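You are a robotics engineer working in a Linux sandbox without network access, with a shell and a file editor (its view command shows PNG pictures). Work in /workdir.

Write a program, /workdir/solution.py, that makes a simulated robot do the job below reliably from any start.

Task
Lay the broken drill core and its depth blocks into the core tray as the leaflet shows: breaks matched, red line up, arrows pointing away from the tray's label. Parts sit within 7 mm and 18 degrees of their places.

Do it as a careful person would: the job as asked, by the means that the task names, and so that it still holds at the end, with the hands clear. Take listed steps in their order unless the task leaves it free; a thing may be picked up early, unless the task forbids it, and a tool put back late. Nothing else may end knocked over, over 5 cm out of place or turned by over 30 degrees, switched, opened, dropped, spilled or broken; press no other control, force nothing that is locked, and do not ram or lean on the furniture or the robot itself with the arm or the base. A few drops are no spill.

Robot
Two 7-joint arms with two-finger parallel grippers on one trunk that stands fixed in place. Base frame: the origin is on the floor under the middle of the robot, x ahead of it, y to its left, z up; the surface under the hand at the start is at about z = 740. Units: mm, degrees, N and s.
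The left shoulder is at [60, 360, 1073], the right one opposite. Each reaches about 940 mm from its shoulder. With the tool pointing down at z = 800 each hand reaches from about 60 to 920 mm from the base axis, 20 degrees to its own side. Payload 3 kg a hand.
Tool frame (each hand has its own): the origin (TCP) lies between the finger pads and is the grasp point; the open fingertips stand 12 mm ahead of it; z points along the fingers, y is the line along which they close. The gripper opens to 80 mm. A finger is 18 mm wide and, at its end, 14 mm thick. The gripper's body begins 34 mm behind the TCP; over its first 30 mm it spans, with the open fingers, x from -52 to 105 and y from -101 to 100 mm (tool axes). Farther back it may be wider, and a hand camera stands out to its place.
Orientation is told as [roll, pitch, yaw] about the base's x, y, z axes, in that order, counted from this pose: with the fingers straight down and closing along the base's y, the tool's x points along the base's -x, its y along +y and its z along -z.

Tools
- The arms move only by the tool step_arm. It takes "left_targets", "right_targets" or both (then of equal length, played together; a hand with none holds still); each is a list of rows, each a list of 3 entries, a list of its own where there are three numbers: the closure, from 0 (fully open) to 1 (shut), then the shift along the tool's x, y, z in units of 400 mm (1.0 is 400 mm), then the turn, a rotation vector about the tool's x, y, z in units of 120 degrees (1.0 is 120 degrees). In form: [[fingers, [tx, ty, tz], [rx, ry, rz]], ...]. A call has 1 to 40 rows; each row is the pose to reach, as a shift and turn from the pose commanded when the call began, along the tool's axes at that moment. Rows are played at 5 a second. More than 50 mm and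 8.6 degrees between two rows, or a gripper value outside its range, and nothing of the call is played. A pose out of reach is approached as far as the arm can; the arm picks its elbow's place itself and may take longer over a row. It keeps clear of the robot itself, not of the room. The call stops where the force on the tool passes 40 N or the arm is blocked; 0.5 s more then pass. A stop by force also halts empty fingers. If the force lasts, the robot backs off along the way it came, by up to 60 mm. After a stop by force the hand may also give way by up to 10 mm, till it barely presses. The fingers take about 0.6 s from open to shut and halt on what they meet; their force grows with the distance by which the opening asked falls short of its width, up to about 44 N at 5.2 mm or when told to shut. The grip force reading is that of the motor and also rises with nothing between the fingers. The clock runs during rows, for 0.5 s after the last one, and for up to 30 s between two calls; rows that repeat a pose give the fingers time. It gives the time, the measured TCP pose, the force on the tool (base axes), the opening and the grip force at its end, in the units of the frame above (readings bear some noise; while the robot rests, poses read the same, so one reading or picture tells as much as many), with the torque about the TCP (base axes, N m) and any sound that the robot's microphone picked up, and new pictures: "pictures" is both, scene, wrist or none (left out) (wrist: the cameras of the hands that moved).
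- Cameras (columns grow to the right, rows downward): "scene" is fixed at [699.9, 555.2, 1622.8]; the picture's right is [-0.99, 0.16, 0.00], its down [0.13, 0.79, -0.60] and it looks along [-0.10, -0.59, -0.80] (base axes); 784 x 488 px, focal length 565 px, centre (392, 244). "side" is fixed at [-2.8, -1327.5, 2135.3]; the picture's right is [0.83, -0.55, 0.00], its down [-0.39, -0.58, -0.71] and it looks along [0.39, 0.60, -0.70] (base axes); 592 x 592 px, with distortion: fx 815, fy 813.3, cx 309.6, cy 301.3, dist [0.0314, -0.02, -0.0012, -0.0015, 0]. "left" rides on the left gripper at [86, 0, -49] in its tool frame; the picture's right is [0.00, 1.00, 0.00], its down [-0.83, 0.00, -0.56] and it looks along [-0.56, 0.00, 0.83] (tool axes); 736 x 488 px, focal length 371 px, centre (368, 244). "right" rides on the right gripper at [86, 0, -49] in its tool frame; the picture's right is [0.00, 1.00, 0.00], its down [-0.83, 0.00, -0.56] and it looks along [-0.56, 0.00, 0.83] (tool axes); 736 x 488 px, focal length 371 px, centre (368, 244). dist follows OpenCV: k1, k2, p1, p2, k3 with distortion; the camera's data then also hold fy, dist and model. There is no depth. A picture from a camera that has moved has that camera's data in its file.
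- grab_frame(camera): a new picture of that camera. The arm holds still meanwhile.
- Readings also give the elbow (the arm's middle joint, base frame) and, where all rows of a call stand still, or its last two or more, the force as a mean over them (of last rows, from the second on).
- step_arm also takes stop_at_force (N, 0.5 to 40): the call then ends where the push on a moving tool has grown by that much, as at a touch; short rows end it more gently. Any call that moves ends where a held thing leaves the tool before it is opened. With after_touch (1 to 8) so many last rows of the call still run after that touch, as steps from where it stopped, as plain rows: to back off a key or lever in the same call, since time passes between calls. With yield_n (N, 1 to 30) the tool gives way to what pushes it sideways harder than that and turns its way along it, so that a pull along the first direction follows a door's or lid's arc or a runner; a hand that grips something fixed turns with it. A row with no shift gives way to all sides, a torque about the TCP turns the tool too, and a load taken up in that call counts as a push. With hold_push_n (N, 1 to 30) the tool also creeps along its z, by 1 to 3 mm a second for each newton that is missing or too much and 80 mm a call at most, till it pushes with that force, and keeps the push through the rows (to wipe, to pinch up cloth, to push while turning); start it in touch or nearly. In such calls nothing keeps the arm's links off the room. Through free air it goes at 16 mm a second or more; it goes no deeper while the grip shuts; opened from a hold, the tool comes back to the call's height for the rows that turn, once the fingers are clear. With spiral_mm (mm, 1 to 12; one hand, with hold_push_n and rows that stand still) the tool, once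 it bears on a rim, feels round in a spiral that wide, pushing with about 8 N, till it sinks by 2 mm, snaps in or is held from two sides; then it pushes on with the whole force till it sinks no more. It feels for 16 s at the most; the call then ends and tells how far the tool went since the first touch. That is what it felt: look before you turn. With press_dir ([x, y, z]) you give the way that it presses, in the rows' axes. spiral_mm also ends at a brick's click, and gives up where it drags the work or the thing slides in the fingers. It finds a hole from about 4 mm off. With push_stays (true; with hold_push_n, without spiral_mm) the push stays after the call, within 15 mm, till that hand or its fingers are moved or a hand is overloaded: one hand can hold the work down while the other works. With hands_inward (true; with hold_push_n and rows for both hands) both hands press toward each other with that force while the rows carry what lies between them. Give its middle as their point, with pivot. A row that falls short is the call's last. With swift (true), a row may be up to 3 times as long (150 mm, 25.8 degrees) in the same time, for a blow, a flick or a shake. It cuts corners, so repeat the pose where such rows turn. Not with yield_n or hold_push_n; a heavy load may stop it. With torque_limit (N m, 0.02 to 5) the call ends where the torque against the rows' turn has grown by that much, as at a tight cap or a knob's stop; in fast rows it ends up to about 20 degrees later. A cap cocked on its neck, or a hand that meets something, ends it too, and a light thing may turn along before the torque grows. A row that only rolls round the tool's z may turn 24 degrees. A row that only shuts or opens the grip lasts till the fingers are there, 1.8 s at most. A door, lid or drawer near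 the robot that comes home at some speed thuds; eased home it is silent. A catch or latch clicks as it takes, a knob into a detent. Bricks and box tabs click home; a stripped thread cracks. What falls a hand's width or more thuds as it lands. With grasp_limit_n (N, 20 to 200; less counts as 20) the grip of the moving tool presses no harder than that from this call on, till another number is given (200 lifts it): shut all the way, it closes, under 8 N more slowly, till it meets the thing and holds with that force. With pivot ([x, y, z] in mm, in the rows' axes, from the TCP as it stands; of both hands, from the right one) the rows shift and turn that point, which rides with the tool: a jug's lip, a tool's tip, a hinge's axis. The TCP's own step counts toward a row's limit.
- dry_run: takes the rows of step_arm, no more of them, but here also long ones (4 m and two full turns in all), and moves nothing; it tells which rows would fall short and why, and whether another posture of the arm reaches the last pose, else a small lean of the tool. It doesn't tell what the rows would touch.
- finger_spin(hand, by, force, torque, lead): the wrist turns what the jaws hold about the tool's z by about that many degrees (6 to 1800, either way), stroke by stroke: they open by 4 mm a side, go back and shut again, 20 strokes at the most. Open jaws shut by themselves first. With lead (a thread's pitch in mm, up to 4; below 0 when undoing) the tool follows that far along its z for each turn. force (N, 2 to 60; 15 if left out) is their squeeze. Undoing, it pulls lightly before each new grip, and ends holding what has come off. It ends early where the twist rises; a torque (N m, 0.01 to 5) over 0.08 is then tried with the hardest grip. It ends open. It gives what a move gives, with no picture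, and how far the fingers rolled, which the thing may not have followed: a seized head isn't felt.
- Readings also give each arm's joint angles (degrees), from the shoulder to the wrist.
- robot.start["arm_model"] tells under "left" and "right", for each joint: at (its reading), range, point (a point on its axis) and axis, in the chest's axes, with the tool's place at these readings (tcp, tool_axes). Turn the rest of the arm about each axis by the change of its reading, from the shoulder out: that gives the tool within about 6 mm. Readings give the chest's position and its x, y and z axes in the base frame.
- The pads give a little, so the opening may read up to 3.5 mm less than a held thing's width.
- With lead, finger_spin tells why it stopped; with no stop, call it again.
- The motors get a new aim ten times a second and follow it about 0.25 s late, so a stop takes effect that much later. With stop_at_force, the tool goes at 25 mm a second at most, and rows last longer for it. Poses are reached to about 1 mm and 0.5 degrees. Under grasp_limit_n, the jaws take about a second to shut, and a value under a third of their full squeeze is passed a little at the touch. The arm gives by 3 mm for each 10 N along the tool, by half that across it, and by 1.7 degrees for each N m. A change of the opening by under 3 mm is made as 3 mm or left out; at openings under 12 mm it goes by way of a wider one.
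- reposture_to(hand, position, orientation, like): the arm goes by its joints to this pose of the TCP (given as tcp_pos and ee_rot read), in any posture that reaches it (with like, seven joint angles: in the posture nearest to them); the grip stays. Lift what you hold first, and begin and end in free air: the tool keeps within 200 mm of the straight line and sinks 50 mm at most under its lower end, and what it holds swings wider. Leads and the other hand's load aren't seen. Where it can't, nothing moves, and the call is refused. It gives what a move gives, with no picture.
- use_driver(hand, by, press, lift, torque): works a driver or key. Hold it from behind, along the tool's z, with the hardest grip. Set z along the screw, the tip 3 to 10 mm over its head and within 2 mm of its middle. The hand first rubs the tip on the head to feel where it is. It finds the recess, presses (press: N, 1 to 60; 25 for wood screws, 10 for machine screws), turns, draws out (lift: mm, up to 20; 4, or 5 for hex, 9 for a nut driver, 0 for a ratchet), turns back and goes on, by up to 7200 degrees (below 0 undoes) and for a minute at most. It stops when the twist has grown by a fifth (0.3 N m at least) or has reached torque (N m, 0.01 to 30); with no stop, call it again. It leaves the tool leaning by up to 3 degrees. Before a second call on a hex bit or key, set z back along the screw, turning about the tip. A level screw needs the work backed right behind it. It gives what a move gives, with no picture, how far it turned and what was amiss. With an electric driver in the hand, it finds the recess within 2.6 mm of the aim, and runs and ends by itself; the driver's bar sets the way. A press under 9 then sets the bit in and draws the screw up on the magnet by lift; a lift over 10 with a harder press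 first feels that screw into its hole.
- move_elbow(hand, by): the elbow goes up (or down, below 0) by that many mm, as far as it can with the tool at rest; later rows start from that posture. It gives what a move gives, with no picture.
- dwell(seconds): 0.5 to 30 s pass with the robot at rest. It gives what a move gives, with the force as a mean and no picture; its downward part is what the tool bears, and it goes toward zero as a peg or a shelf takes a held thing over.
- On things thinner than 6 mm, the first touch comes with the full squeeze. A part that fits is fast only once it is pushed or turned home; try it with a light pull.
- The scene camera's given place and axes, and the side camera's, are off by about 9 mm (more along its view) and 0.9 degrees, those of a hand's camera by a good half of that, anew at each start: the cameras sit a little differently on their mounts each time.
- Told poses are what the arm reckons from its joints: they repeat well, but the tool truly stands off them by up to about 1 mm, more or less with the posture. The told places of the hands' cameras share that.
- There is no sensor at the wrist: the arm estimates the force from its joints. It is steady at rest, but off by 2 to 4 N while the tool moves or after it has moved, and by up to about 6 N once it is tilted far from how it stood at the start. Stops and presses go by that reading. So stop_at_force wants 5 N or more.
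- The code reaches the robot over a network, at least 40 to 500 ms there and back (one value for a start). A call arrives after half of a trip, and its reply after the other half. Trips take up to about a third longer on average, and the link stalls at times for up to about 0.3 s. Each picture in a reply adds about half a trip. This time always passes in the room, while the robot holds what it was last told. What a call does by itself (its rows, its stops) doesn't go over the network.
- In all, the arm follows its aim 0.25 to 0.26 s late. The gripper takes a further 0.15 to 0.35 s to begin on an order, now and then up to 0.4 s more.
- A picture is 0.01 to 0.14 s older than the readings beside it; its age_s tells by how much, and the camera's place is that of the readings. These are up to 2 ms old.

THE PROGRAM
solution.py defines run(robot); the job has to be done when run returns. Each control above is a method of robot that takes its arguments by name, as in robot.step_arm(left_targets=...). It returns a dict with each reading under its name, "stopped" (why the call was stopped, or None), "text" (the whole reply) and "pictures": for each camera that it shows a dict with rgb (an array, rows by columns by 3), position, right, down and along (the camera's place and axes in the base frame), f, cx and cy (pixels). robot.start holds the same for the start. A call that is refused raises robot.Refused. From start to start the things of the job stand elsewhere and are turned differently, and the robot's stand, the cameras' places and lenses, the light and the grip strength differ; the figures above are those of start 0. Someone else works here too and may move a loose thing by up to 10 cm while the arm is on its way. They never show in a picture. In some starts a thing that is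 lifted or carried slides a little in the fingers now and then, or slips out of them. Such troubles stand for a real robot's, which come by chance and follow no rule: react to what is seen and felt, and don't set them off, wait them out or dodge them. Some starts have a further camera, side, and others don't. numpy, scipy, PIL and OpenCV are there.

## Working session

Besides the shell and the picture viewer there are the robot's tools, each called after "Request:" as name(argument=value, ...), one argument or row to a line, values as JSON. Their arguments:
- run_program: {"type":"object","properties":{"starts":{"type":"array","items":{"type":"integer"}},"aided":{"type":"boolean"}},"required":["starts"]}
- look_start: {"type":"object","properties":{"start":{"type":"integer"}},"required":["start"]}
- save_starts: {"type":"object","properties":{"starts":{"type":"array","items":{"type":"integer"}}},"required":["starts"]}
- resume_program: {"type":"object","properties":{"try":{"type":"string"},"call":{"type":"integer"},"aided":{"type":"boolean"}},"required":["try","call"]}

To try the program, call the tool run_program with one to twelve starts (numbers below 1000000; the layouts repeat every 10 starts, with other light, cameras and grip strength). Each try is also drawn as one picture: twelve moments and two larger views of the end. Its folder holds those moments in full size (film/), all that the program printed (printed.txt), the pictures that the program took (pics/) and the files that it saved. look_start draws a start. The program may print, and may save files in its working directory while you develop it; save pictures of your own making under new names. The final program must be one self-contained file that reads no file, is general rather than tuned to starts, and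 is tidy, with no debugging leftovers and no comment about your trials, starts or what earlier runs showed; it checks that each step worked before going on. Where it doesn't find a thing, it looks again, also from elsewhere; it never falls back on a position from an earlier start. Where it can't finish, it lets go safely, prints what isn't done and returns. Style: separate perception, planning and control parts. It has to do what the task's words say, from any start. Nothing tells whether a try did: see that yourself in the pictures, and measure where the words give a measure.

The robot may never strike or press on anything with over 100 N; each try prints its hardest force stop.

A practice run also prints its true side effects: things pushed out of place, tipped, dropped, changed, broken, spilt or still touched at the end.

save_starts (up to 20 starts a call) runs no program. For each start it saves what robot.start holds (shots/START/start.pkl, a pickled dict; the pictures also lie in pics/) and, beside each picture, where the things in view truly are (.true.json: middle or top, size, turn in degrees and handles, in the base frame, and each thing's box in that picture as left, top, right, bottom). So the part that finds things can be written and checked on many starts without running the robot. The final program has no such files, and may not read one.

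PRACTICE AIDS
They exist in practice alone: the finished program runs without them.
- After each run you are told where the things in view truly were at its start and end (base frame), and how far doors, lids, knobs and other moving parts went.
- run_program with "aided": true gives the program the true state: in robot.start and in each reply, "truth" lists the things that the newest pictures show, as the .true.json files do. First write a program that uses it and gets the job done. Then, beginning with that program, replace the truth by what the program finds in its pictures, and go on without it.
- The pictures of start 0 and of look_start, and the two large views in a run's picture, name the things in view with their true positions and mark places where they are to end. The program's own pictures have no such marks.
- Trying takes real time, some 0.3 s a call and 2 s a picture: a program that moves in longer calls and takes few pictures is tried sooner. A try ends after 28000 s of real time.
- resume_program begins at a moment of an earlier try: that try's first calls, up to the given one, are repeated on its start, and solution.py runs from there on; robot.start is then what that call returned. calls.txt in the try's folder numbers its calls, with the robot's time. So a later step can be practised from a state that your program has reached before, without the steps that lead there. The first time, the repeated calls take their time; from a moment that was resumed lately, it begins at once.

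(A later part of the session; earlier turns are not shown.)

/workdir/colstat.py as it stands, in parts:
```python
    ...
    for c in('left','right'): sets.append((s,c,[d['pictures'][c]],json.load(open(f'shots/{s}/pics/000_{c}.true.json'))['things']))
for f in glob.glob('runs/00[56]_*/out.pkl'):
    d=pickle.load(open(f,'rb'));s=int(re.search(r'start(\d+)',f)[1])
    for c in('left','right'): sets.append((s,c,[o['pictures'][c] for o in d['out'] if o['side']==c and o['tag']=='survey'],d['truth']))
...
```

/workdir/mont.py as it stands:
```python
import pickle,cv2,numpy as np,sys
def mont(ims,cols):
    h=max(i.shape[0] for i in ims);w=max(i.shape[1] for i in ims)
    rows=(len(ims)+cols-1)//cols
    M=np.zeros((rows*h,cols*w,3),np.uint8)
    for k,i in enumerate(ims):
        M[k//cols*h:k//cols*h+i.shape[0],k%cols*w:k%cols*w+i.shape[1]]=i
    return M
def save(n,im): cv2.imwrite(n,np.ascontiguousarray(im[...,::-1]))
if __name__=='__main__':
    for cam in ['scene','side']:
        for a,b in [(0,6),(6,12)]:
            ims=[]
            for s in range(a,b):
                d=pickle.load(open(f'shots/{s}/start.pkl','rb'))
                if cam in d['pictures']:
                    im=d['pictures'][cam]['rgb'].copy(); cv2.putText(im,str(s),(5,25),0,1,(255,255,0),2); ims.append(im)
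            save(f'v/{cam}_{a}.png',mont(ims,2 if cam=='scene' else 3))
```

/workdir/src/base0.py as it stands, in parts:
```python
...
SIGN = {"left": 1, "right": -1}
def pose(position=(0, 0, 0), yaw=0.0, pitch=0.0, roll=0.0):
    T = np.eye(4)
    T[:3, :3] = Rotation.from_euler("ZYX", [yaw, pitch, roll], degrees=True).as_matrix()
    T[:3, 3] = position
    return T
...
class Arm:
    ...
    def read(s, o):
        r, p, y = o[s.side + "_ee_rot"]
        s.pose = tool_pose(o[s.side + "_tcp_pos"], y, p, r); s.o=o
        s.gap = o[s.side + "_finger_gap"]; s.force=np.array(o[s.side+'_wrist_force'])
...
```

View /workdir/v/a.png

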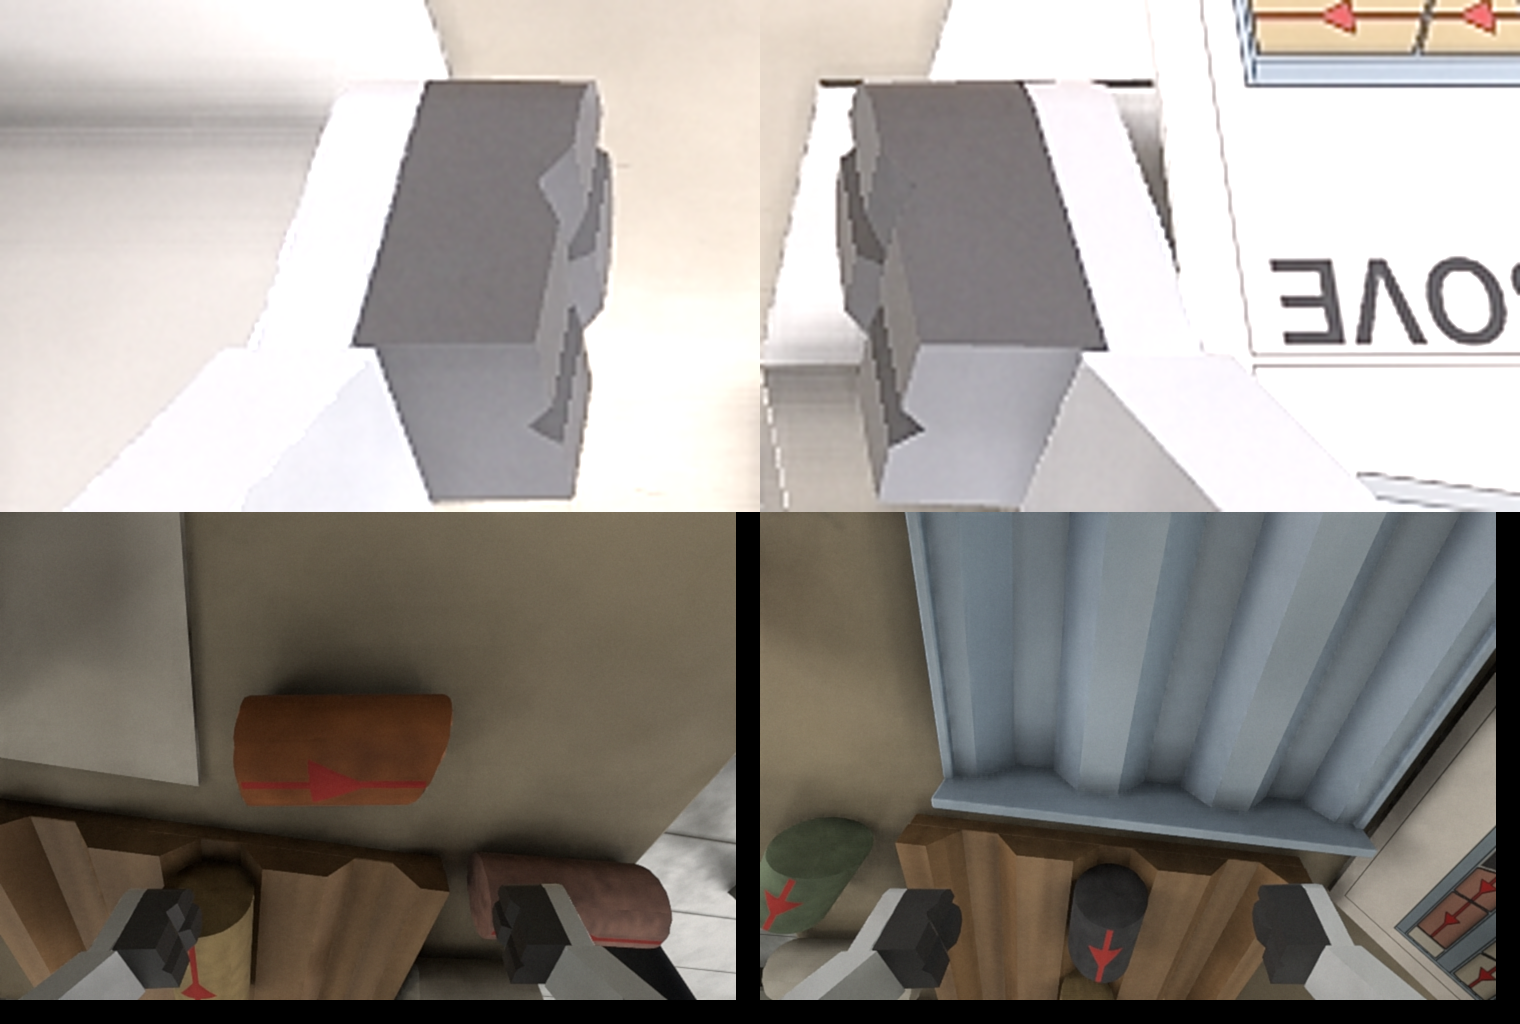

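```bash
cd /workdir && cat > src/a_model.py <<'E'
"""Lay a broken drill core and its depth blocks into the core tray, as the leaflet shows.

Models      the shapes of the parts, the tray, the racks and the hand, and the leaflet's plan.
Perception  calibrates the hand cameras on the tray and fits those shapes to the pictures.
Planning    picks arm, grasp and, where needed, a spot to set a part down and take it anew.
Control     moves the arms, and checks each step by sight and by feel before the next.

Lengths are in mm, angles in degrees; poses are 4 x 4 matrices in the base frame.
"""
import itertools
from collections import namedtuple

import cv2
import numpy as np
from scipy import ndimage
from scipy.spatial import cKDTree
from scipy.spatial.transform import Rotation

# ======================================================================================
# Geometry
# ======================================================================================

X, Y, Z = np.eye(3)


def pose(position=(0, 0, 0), yaw=0.0, pitch=0.0, roll=0.0):
    cy, cp, cr = np.cos(np.radians([yaw, pitch, roll]))
    sy, sp, sr = np.sin(np.radians([yaw, pitch, roll]))
    return np.array([[cy * cp, cy * sp * sr - sy * cr, cy * sp * cr + sy * sr, position[0]],
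                     [sy * cp, sy * sp * sr + cy * cr, sy * sp * cr - cy * sr, position[1]],
                     [-sp, cp * sr, cp * cr, position[2]],
                     [0.0, 0.0, 0.0, 1.0]])


def moved(frame, shift=(0, 0, 0), turn=None):
    """The frame shifted, and turned about its own origin; both are given in base axes."""
    result = frame.copy()
    result[..., :3, 3] += shift
    if turn is not None:
        result[..., :3, :3] = cv2.Rodrigues(np.radians(turn))[0] @ frame[..., :3, :3]
    return result


def apply(frame, points):
    """Points of a frame (or of each in a stack of frames) in the frame's parent."""
    if frame.ndim == 2:
        return np.asarray(points) @ frame[:3, :3].T + frame[:3, 3]
    return np.asarray(points) @ frame[:, :3, :3].transpose(0, 2, 1) + frame[:, None, :3, 3]


def local(frame, points):
    return (np.asarray(points) - frame[:3, 3]) @ frame[:3, :3]


def inverse(frame):
    return np.linalg.inv(frame)


def norm(vectors):
    return np.linalg.norm(vectors, axis=-1)


def unit(vectors):
    return vectors / np.maximum(norm(vectors), 1e-9)[..., None]


def turn_of(frame):
    return Rotation.from_matrix(frame[..., :3, :3]).as_rotvec(degrees=True)


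def angles_of(frame):
    """Yaw, pitch and roll, as pose() takes them."""
    return np.degrees([np.arctan2(frame[1, 0], frame[0, 0]), -np.arcsin(np.clip(frame[2, 0], -1, 1)),
                       np.arctan2(frame[2, 1], frame[2, 2])])


def wrapped(angle):
    return (angle + 180.0) % 360.0 - 180.0


def grid(*axes):
    return np.stack(np.meshgrid(*axes, indexing="ij"), axis=-1).astype(float)


# ======================================================================================
# Models
# ======================================================================================

def edge_points(start, end, outward, spacing):
    """Rows of (point, direction, outward normal) along a straight edge."""
    start, end = np.asarray(start, float), np.asarray(end, float)
    count = max(1, round(norm(end - start) / spacing))
    rows = np.empty((count, 3, 3))
    rows[:, 0] = start + np.outer((np.arange(count) + 0.5) / count, end - start)
    rows[:, 1], rows[:, 2] = unit(end - start), outward
    return rows


class Prism:
    """An anticlockwise (y, z) profile drawn out along x, between the faces x = end + y tan(slant)."""
    CELL, BORDER = 0.5, 24

    def __init__(self, profile, ends, slants=(0, 0), spacing=4.0, smooth=False):
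        self.profile, self.ends = np.array(profile, float), np.array(ends, float)
        self.slopes = np.tan(np.radians(slants))
        rims = [np.column_stack([end + slope * self.profile[:, 0], self.profile])
                for end, slope in zip(self.ends, self.slopes)]
        self.corners = np.concatenate(rims)
        self.faces = unit(np.array([[-1, self.slopes[0], 0], [1, -self.slopes[1], 0]]))
        sides = np.roll(self.profile, -1, axis=0) - self.profile
        normals = unit(np.column_stack([np.zeros(len(sides)), sides[:, 1], -sides[:, 0]]))
        edges = [edge_points(rim[i - 1], rim[i], normals[i - 1] + face, spacing)
                 for rim, face in zip(rims, self.faces) for i in range(len(rim))]
        if not smooth:
            edges += [edge_points(rims[0][i], rims[1][i], normals[i - 1] + normals[i], spacing)
                      for i in range(len(normals))]
        self.edges = np.concatenate(edges)
        self.origin = self.profile.min(axis=0) - self.BORDER
        cells = grid(*(np.arange(low, high + self.BORDER, self.CELL)
                       for low, high in zip(self.origin, self.profile.max(axis=0))))
        outline = self.profile.astype(np.float32)
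        self.section = -np.array([[cv2.pointPolygonTest(outline, cell, True) for cell in row]
                                  for row in cells.tolist()])

    def distance(self, points):
        """Signed distance of points from the surface, below 0 inside."""
        cells = (points[..., 1:] - self.origin) / self.CELL
        inside = np.clip(cells, 0, np.array(self.section.shape) - 1)
        across = ndimage.map_coordinates(self.section, np.moveaxis(inside, -1, 0), order=1)
        across += np.abs(cells - inside).max(axis=-1) * self.CELL
        along = (points @ self.faces.T - self.ends * self.faces[:, 0]).max(axis=-1)
        return np.where((across > 0) & (along > 0), np.hypot(across, along), np.maximum(across, along))


class Shape:
    """A rigid thing of one colour, put together from prisms."""
    mark_edges = np.empty((0, 3, 3))

    def __init__(self, colour, *prisms):
        self.colour, self.prisms = colour, prisms
        self.corners = np.concatenate([prism.corners for prism in prisms])
        self.low, self.high = self.corners.min(axis=0), self.corners.max(axis=0)

    def distance(self, points, limit):
        """Signed distance of points in the shape's frame, told up to a limit."""
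        result = np.full(points.shape[:-1], float(limit))
        near = ((points > self.low - limit) & (points < self.high + limit)).all(axis=-1)
        if near.any():
            result[near] = np.min([prism.distance(points[near]) for prism in self.prisms], axis=0).clip(max=limit)
        return result

    def edges(self, eye):
        return np.concatenate([prism.edges for prism in self.prisms])


class Core(Shape):
    """A piece of core. Its arrow points along x and its red line faces z."""
    RADIUS = 18.0
    LINE, ARROW_LENGTH, ARROW_WIDTH, PAINT = 1.5, 16.0, 8.0, 18.3
    width, rest_height, alike = 2 * RADIUS, RADIUS, [pose()]

    def __init__(self, colour, length, slants, arrow):
        around = np.radians(np.arange(0, 360, 10))
        ring = self.RADIUS * np.column_stack([np.cos(around), np.sin(around)])
        super().__init__(colour, Prism(ring, (-length / 2, length / 2), slants, smooth=True))
        self.length = length
        self.skin = np.concatenate([self.corners[:36:3] * (1 - t) + self.corners[36::3] * t
                                    for t in np.linspace(0, 1, 7)])
        tip, end = arrow + self.ARROW_LENGTH, length / 2 - 3
        half = [(-end, self.LINE), (arrow, self.LINE), (arrow, self.ARROW_WIDTH),
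                (tip - self.ARROW_LENGTH * self.LINE / self.ARROW_WIDTH, self.LINE), (end, self.LINE)]
        self.mark_edges = np.concatenate([
            edge_points((x0, side * y0, self.PAINT), (x1, side * y1, self.PAINT),
                        unit(np.array([y0 - y1, side * (x1 - x0), 0])), 4.0 if y0 == y1 else 1.5)
            for (x0, y0), (x1, y1) in zip(half, half[1:]) for side in (1, -1)])
        top = grid(np.arange(-end, end, 1.5), np.arange(-6, 7, 1.5), [self.PAINT]).reshape(-1, 3)
        spread = np.where(top[:, 0] > arrow, (tip - top[:, 0]) * self.ARROW_WIDTH / self.ARROW_LENGTH, 0)
        self.mark = top[np.abs(top[:, 1]) < np.maximum(spread, 1)]

    def edges(self, eye):
        towards = np.arctan2(eye[2], eye[1])
        aside = np.arccos(self.RADIUS / max(norm(eye[1:]), self.RADIUS))
        prism, flanks = self.prisms[0], []
        for angle in (towards - aside, towards + aside):
            normal = np.array([0, np.cos(angle), np.sin(angle)])
            start, end = (self.RADIUS * normal + x * X for x in prism.ends + prism.slopes * self.RADIUS * normal[1])
            flanks.append(edge_points(start, end, normal, 3.0))
        return np.concatenate([prism.edges] + flanks)


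class Block(Shape):
    """A depth block: thin along x, with its lower corners cut to fit a channel. Both faces bear the depth."""
    length, width, rest_height, alike = 20.0, 37.0, 20.0, [pose(), pose(yaw=180)]

    def __init__(self, colour):
        profile = [(-7.5, -20), (7.5, -20), (18.5, -9), (18.5, 20), (-18.5, 20), (-18.5, -9)]
        super().__init__(colour, Prism(profile, (-10, 10), spacing=3.0))
        self.skin = np.concatenate([self.corners, self.prisms[0].edges[::3, 0]])


def box(low, high, spacing=8.0):
    return Prism([low[1:], (high[1], low[2]), high[1:], (low[1], high[2])], (low[0], high[0]), spacing=spacing)


def channelled(half_length, half_width, pitch, floor, rim=()):
    """A board with three channels along x. rim is the outer end of its top's profile."""
    channel = [(20.5, floor + 12), (8.5, floor), (-8.5, floor), (-20.5, floor + 12)]
    rim = list(rim) or [(half_width, floor + 12)]
    top = [(middle + y, z) for middle in (pitch, 0, -pitch) for y, z in channel]
    profile = [(-half_width, 0), (half_width, 0)] + rim + top + [(-y, z) for y, z in reversed(rim)]
    return Prism(profile, (-half_length, half_length), spacing=14.0)


# The tray's frame lies on the table under its middle; x points away from the label.
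TRAY_END, TRAY_PITCH, TRAY_FLOOR = 154.5, 58.0, 5.0
TRAY = Shape("tray", channelled(TRAY_END, 91, TRAY_PITCH, TRAY_FLOOR, [(91, 19.5), (87, 19.5), (87, 17)]),
             box((-TRAY_END - 5, -91, 0), (-TRAY_END, 91, 32), 5), box((TRAY_END, -91, 0), (TRAY_END + 5, 91, 32), 5))
LABEL = Shape("white", box((-185, -91, 0), (-TRAY_END - 5, 91, 5)))
RACK_END, RACK_PITCH, RACK_FLOOR = 115.0, 68.0, 8.0
RACK = Shape("wood", channelled(RACK_END, 102, RACK_PITCH, RACK_FLOOR))

# The leaflet's steps: one channel each, filled from the label on. A part is given with the
# x of its middle in the tray; a core with its length, its breaks' slants and its arrow's foot.
LEAFLET = [
    (TRAY_PITCH, [("yellow depth block", -142.5, Block("yellow")),
                  ("short laterite piece", -103.0, Core("laterite", 58.0, (0, 20), -7.0)),
                  ("long laterite piece", -30.6, Core("laterite", 85.0, (20, -15), -7.0)),
                  ("short sandstone piece", 38.0, Core("sandstone", 50.5, (-15, 25), -7.0)),
                  ("long sandstone piece", 108.2, Core("sandstone", 88.0, (25, 0), -7.0))]),
    (0.0, [("green depth block", -142.5, Block("green")),
           ("long marl piece", -88.7, Core("marl", 86.0, (0, -24), -7.0)),
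           ("short marl piece", -17.5, Core("marl", 54.0, (-24, 14), -7.0)),
           ("long limestone piece", 52.1, Core("limestone", 82.0, (14, -20), -7.0)),
           ("short limestone piece", 123.4, Core("limestone", 57.5, (-20, 0), -7.0))]),
    (-TRAY_PITCH, [("red depth block", -142.5, Block("red")),
                   ("short basalt piece", -105.4, Core("basalt", 52.0, (0, 18), -7.0)),
                   ("long basalt piece", -39.3, Core("basalt", 78.0, (18, -25), -7.0)),
                   ("short granite piece", 25.8, Core("granite", 50.0, (-25, -8), -7.0)),
                   ("long granite piece", 91.5, Core("granite", 77.5, (-8, 0), -7.0)),
                   ("white depth block", 141.8, Block("white"))]),
]


class Thing:
    """A shape, and where it was last seen (None where that isn't known)."""

    def __init__(self, shape, frame=None):
        self.shape, self.pose = shape, frame

    def distance(self, points, limit):
        return self.shape.distance(local(self.pose, points), limit)


class Part(Thing):
    """A thing with a place in the tray's frame."""

    def __init__(self, name, shape, place):
        super().__init__(shape)
        self.name, self.place = name, place
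E
cat > src/b_percept.py <<'E'


# ======================================================================================
# Perception: pictures and colours
# ======================================================================================

# log(red / green), log(blue / green) and log brightness, less the table's: mean, then spread.
COLOURS = {
    "table": ((0.0, 0.0, -0.1), (0.018, 0.028, 0.35)),
    "wood": ((0.125, -0.1, -0.25), (0.03, 0.04, 0.35)),
    "tray": ((-0.169, 0.249, 0.1), (0.022, 0.028, 0.3)),
    "grey": ((-0.075, 0.15, -0.1), (0.025, 0.035, 0.45)),
    "laterite": ((0.40, -0.235, -0.35), (0.05, 0.07, 0.3)),
    "sandstone": ((0.071, -0.172, -0.05), (0.022, 0.035, 0.3)),
    "marl": ((-0.173, -0.03, -0.3), (0.03, 0.04, 0.3)),
    "limestone": ((-0.044, 0.095, 0.2), (0.02, 0.025, 0.3)),
    "basalt": ((-0.065, 0.182, -0.75), (0.028, 0.035, 0.3)),
    "granite": ((0.197, 0.071, -0.1), (0.04, 0.035, 0.3)),
    "yellow": ((0.117, -1.04, -0.1), (0.05, 0.25, 0.35)),
    "green": ((-0.64, -0.227, -0.5), (0.16, 0.07, 0.35)),
    "white": ((-0.068, 0.133, 0.35), (0.02, 0.022, 0.3)),
    "red": ((0.85, 0.1, -0.35), (0.17, 0.1, 0.35)),
}


def log_colours(rgb, blur):
    logs = np.log(cv2.GaussianBlur(rgb.astype(np.float32), (0, 0), blur) + 4)
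    return np.dstack([logs[..., 0] - logs[..., 1], logs[..., 2] - logs[..., 1], logs.mean(axis=2)])


def sample(image, pixels):
    """The image's values at pixel places given in any array shape; 0 outside it."""
    flat = pixels.reshape(-1, pixels.shape[-2], 2).astype(np.float32)
    return cv2.remap(image, flat, None, cv2.INTER_LINEAR).reshape(pixels.shape[:-1] + image.shape[2:])


class Camera:
    """What is learnt of a hand camera: how it sits off its told pose, and how the table looks in it."""

    def __init__(self):
        self.mount, self.table_colour = pose(), None


class Picture:
    """A hand camera's picture. covers are the corner sets of what rides with the hand and blocks the view."""

    def __init__(self, shot, camera, covers):
        self.rgb, self.camera, self.covers = shot["rgb"], camera, covers
        self.focal, self.centre = shot["f"], np.array([shot["cx"], shot["cy"]]) - 0.5
        self.told = pose(shot["position"])
        self.told[:3, :3] = Rotation.from_matrix(
            np.column_stack([shot["right"], shot["down"], shot["along"]])).as_matrix()
        self._shares = self._colours = None
        self.locate()

    def locate(self):
        """Takes over the camera's calibration."""
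        self.pose = self.told @ self.camera.mount
        self.eye = self.pose[:3, 3]
        self.open = 1 - cv2.dilate(self.mask(self.covers), np.ones((9, 9)))

    def project(self, points):
        seen = local(self.pose, points)
        pixels = self.focal * seen[..., :2] / np.maximum(seen[..., 2:], 1.0) + self.centre
        return np.where(seen[..., 2:] > 0, pixels, 1e3 * seen[..., :2]).clip(-2e4, 2e4)

    def mask(self, corner_sets):
        """1 where any of these convex bodies shows."""
        image = np.zeros(self.rgb.shape[:2], np.float32)
        for corners in corner_sets:
            if (local(self.pose, corners)[:, 2] > 0).all():
                cv2.fillConvexPoly(image, cv2.convexHull(self.project(corners).round().astype(np.int32)), 1)
        return image

    def shows(self, points):
        return sample(self.open, self.project(points)) > 0.99

    @property
    def colours(self):
        if self._colours is None:
            self._colours = log_colours(self.rgb, 0.6) * np.float32([3, 3, 1])
        return self._colours

    def share(self, colour):
        """For each pixel, how likely it is to show this colour."""
        if self._shares is None:
            values = log_colours(self.rgb, 1.0) - np.float32(self.camera.table_colour)
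            odds = {name: np.exp(-0.5 * np.minimum(np.square((values - np.float32(mean)) / np.float32(spread))
                                                   @ np.ones(3, np.float32), 80)) / float(np.prod(spread))
                    for name, (mean, spread) in COLOURS.items()}
            total = sum(odds.values()) + 0.3
            self._shares = {name: (odd / total).astype(np.float16) for name, odd in odds.items()}
        if self._shares[colour].dtype != np.float32:
            self._shares[colour] = self._shares[colour].astype(np.float32)
        return self._shares[colour]


def seen_share(pictures, images, points):
    """The mean of the images at these points, over the pictures that show them."""
    total = count = 0.0
    for picture, image in zip(pictures, images):
        pixels = picture.project(points)
        weight = sample(picture.open, pixels)
        total, count = total + weight * sample(image, pixels), count + weight
    return total / np.maximum(count, 0.5)


# ======================================================================================
# Perception: fitting a shape to the edges in pictures
# ======================================================================================

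Edges = namedtuple("Edges", "points normals targets weights")
Fit = namedtuple("Fit", "pose score count")
RAY_STEPS = np.r_[-40:-5:6, -3, -1.5, 1.5, 3, 5:30:3, 30:110:6]


def find_edges(picture, shape, frame, others, reach):
    """For each visible point on the shape's edges, the likeliest edge within reach pixels of it."""
    eye = local(frame, picture.eye)
    rows = np.concatenate([shape.edges(eye), shape.mark_edges])
    painted = np.arange(len(rows)) >= len(rows) - len(shape.mark_edges)
    keep = picture.shows(apply(frame, rows[:, 0])) & ~(painted & (unit(eye - rows[:, 0])[:, 2] < 0.2))
    rows, painted = rows[keep], painted[keep]
    rays = rows[:, None, 0] + unit(eye - rows[:, 0])[:, None] * RAY_STEPS[:, None]
    inside = shape.distance(rays, 1.0) < -0.15
    crease = inside[:, RAY_STEPS < 0].any(axis=1)
    keep = ~inside[:, RAY_STEPS > 0].any(axis=1)
    ahead = apply(frame, rays[:, RAY_STEPS > 0])
    for other in others:
        keep &= other.distance(ahead, 1.0).min(axis=1) > 0.1
    if keep.sum() < 5:
        return None
    rows, painted, crease = rows[keep], painted[keep, None], crease[keep, None]

    pixels = picture.project(apply(frame, rows[:, 0]))
    along, outward = (picture.project(apply(frame, rows[:, 0] + 0.2 * rows[:, i])) - pixels for i in (1, 2))
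    along = unit(along)
    normals = along[:, ::-1] * [1, -1]
    normals *= np.where((normals * outward).sum(axis=1) < 0, -1, 1)[:, None]
    offsets = np.arange(-round(reach) - 3, round(reach) + 3.1, 0.5)
    lines = pixels[:, None] + normals[:, None] * offsets[:, None]
    strips = np.stack([lines + step * along[:, None] for step in (-1.5, 0, 1.5)])
    colours, own, red, shown = (sample(image, strips).mean(axis=0) for image in (
        picture.colours, picture.share(shape.colour), picture.share("red"), picture.open))

    before, after = slice(1, -11), slice(11, -1)
    body = np.minimum(own + red, 1) if len(shape.mark_edges) else own
    expected = np.where(painted, (0.15 + red[:, 3:-9]) * (1 - red[:, after]),
                        np.where(crease, (0.1 + body[:, before]) * body[:, after],
                                 (0.1 + body[:, before]) * (1 - 0.75 * body[:, after])))
    step = colours[:, 8:-4] - colours[:, 4:-8]
    strength = np.where(painted, np.maximum(-step[..., 0], 0), norm(step))
    if len(shape.mark_edges):
        strength *= np.where(crease & ~painted, 1 - np.maximum(red[:, 3:-9], red[:, 9:-3]), 1)
    offsets = offsets[6:-6]
    merit = expected * np.tanh(strength / 0.2) * np.exp(-0.5 * (offsets / reach) ** 2)
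    merit *= (np.minimum(shown[:, before], shown[:, after]) > 0.99) & (strength > 0.04)
    peaks = (strength[:, 1:-1] >= strength[:, :-2]) & (strength[:, 1:-1] > strength[:, 2:])
    merit = merit[:, 1:-1] * peaks
    best = merit.argmax(axis=1) + 1
    low, top, high = (strength[np.arange(len(best)), best + i] for i in (-1, 0, 1))
    found = offsets[best] + np.clip(0.25 * (high - low) / np.maximum(2 * top - low - high, 1e-6), -0.25, 0.25)
    return Edges(rows[:, 0], normals, pixels + normals * found[:, None], np.minimum(3 * merit.max(axis=1), 1))


def edge_errors(picture, frame, edges):
    """The edges' errors in pixels, and how they grow with a step of the shape and of the camera's mount."""
    points = apply(frame, edges.points)
    errors = ((picture.project(points) - edges.targets) * edges.normals).sum(axis=1)
    seen = local(picture.pose, points)
    slope = np.column_stack([edges.normals, -(edges.normals * seen[:, :2]).sum(axis=1) / seen[:, 2]])
    slope *= picture.focal / seen[:, 2:]
    in_base = slope @ picture.pose[:3, :3].T
    return (errors, np.hstack([in_base, np.radians(np.cross(points - frame[:3, 3], in_base))]),
            -np.hstack([slope, np.radians(np.cross(seen, slope))]))


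def fit(pictures, shape, guess, others=(), reaches=(5, 3, 1.5, 1), slack=(10, 10, 10, 20, 20, 20), cameras=()):
    """Moves a shape from a guess until its edges lie on those in the pictures.

    reaches are the search widths of the rounds in mm. slack is how far the guess may be off, along
    and about its own axes. The mounts of the given cameras are adjusted along with the shape.
    """
    frame, score, count = guess, 0.0, 0
    others = [other for other in others if other.distance(guess[None, :3, 3], 200)[0] < norm(shape.high) + 110]
    own_axes = np.kron(np.eye(2), guess[:3, :3].T) / np.array(slack)[:, None]
    for reach in reaches:
        found = []
        for picture in pictures:
            pixels = max(2.0, reach * picture.focal / norm(picture.eye - frame[:3, 3]))
            edges = find_edges(picture, shape, frame, others, pixels)
            if edges:
                found.append((picture, edges, pixels))
        if not found:
            return Fit(guess, 0.0, 0)
        for tolerance in (1.0, 0.5, 0.3):
            matrix = np.zeros((6 + 6 * len(cameras),) * 2)
            vector = np.zeros(len(matrix))
            matrix[:6, :6] = own_axes.T @ own_axes
            vector[:6] = matrix[:6, :6] @ np.r_[(frame - guess)[:3, 3], turn_of(frame @ inverse(guess))]
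            for i, camera in enumerate(cameras):
                span, firmness = slice(6 + 6 * i, 12 + 6 * i), 1 / np.square([5, 5, 8, 0.6, 0.6, 0.6])
                matrix[span, span] = np.diag(firmness)
                vector[span] = firmness * np.r_[camera.mount[:3, 3], turn_of(camera.mount)]
            hits = []
            for picture, edges, pixels in found:
                errors, by_shape, by_mount = edge_errors(picture, frame, edges)
                slopes = np.hstack([by_shape] + [by_mount * (camera is picture.camera) for camera in cameras])
                weights = 0.3 * edges.weights / (1 + (errors / (tolerance * pixels)) ** 2) ** 2
                matrix += slopes.T @ (weights[:, None] * slopes)
                vector += slopes.T @ (weights * errors)
                hits.append(edges.weights * (np.abs(errors) < 0.6 * pixels))
            change = -np.linalg.solve(matrix, vector).reshape(-1, 2, 3)
            frame = moved(frame, *change[0])
            for camera, step in zip(cameras, change[1:]):
                camera.mount = camera.mount @ moved(pose(), *step)
            for picture in pictures if cameras else ():
                picture.locate()
            score, count = np.concatenate(hits).mean(), sum(map(len, hits))
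    return Fit(frame, score, count)
E
cat > dev.py <<'E'
import os
os.environ['OMP_NUM_THREADS']='1';os.environ['OPENBLAS_NUM_THREADS']='1'
import glob,pickle,re,time,sys
from mont import mont,save
for f in sorted(glob.glob('/workdir/src/[a-z]_*.py')): exec(compile(open(f).read(),f,'exec'))
np.set_printoptions(precision=2,suppress=True,linewidth=170)
TR={0:(715,-259),1:(765,-59),2:(715,-109),3:(765,-159),4:(715,-109),5:(715,-259),6:(715,-159),7:(715,-159),8:(715,-59),9:(715,-59)}
def toolof(o,side):
    r,p,y=o[side+'_ee_rot'];return pose(o[side+'_tcp_pos'],y,p,r)@np.diag([-1.,1,-1,1])
def fingers(gap):
    out=[]
    for s in(1,-1):
        out.append(np.array([(x,s*(gap/2+y),z) for x in(-9.5,9.5) for y,z in((0,12.5),(14,12.5),(0,-7),(16,-7))]))
        out.append(np.array([(x,s*(gap/2+y),z) for x in(-11,11) for y,z in((9,-6),(17,-6),(14,-34),(28,-30))]))
    return out
def picof(o,cams,side=None):
    side=side or o['side'];T=toolof(o,side)
    return Picture(o['pictures'][side],cams[side],[apply(T,c) for c in fingers(o[side+'_finger_gap'])])
def draw(p,items,im=None,others=(),g=1.3,s=1):
    if im is None: im=cv2.resize(np.clip(p.rgb*g,0,255).astype(np.uint8),None,fx=s,fy=s,interpolation=cv2.INTER_CUBIC)
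    for sh,T in items:
        e=find_edges(p,sh,T,[o for o in others if o.pose is not T],3)
        if e is None: continue
        for a,w in zip(p.project(apply(T,e.points)),e.weights):
            u,v=((a+.5)*s-.5).round().astype(int);im[max(v,0):v+min(s,2),max(u,0):u+min(s,2)]=(0,255,0) if w>.5 else (255,0,255)
    return im
E
cat > t1.py <<'E'
from dev import *
for f in sorted(glob.glob('runs/00[56]_*/out.pkl')):
    d=pickle.load(open(f,'rb'));s=int(re.search(r'start(\d+)',f)[1])
    if len(d['out'])<12: continue
    cams={k:Camera() for k in('left','right')};P=[picof(o,cams) for o in d['out'] if o['tag']!='finger']
    for c in cams.values():
        pts=grid(np.arange(530,600,5),np.arange(-750,250,5),[740]).reshape(-1,3)
        c.table_colour=np.median(np.concatenate([sample(log_colours(p.rgb,1),p.project(pts))[p.shows(pts)] for p in P[:10] if p.camera is c]),0)
    t=time.time();T=pose([*TR[s%10],740],-90)
    r=fit([P[0],P[4],P[6]]+P[10:],TRAY,T,reaches=(16,12,8,5,3,2,1,1),slack=(20,20,2,.05,.05,5),cameras=list(cams.values()))
    print(s,r.pose[:3,3],angles_of(r.pose),'%.2f'%r.score,r.count,*[np.r_[c.mount[:3,3],turn_of(c.mount)] for c in cams.values()],'%.1fs'%(time.time()-t))
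    e=np.array([np.r_[(q.pose-r.pose)[:3,3],q.score] for q in [fit([p],TRAY,r.pose,reaches=(2,1,1),slack=(5,5,5,.05,.05,2)) for p in P[10:14]+P[15:19]]]);print('   single',abs(e).max(0),e[:,3].min())
    pickle.dump((cams['left'].__dict__,cams['right'].__dict__,r.pose),open(f.replace('out.pkl','cal.pkl'),'wb'))
E
python3 t1.py
```

```text
1 [764.97 -59.42 740.46] [-89.98   0.06   0.02] 0.88 5225 [-4.18  3.71 -0.81  0.09  0.24 -0.06] [ 5.31 -2.02 -2.48 -0.56 -0.43  0.13] 6.4s
   single [0.25 0.55 0.39 0.97] 0.8296760777923767
3 [ 765.19 -159.99  740.25] [-89.79   0.    -0.  ] 0.85 5091 [-1.14  2.72  4.38  0.57  0.15 -0.61] [-2.74 -0.37 11.62  0.25 -0.19  0.12] 6.1s
   single [0.34 0.49 0.56 0.96] 0.8761484042426086
5 [ 715.31 -259.94  740.72] [-90.05  -0.02   0.04] 0.88 5304 [-7.18  0.29 -7.67 -0.05 -0.39 -0.3 ] [-1.53 -1.71  2.68 -0.32 -0.04 -0.26] 5.9s
   single [0.31 0.48 0.81 0.94] 0.8042174019714095
22 [ 715.19 -109.87  741.61] [-90.15  -0.05   0.02] 0.86 5276 [-1.23 -3.31 -2.98 -0.05  0.33  0.43] [-2.05  3.37 -1.81 -0.27  0.11 -0.18] 5.8s
   single [0.35 0.47 0.33 0.94] 0.8383611201740698
26 [ 714.85 -159.52  740.17] [-90.05  -0.04  -0.  ] 0.86 5324 [-9.66  4.33  6.87 -0.59 -0.45  0.17] [-3.39  3.17 -7.11  0.35 -0.23  0.03] 6.2s
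   single [0.62 1.17 0.61 0.95] 0.817582764993401
27 [ 715.02 -159.41  740.36] [-89.93   0.04   0.04] 0.87 5286 [-1.15  5.72 -7.82  0.47 -0.22 -0.04] [-3.69  5.62  7.03  0.13  0.49  0.01] 6.3s
   single [0.56 0.97 0.85 0.94] 0.7995955707370628
29 [715.14 -59.42 740.83] [-89.92  -0.02   0.03] 0.87 5343 [-7.5   0.05 -2.72 -0.09 -0.36  0.11] [ 3.74  3.47 -5.85  0.54 -0.14  0.12] 6.2s
   single [0.22 1.39 0.59 0.95] 0.8396592797920568
```

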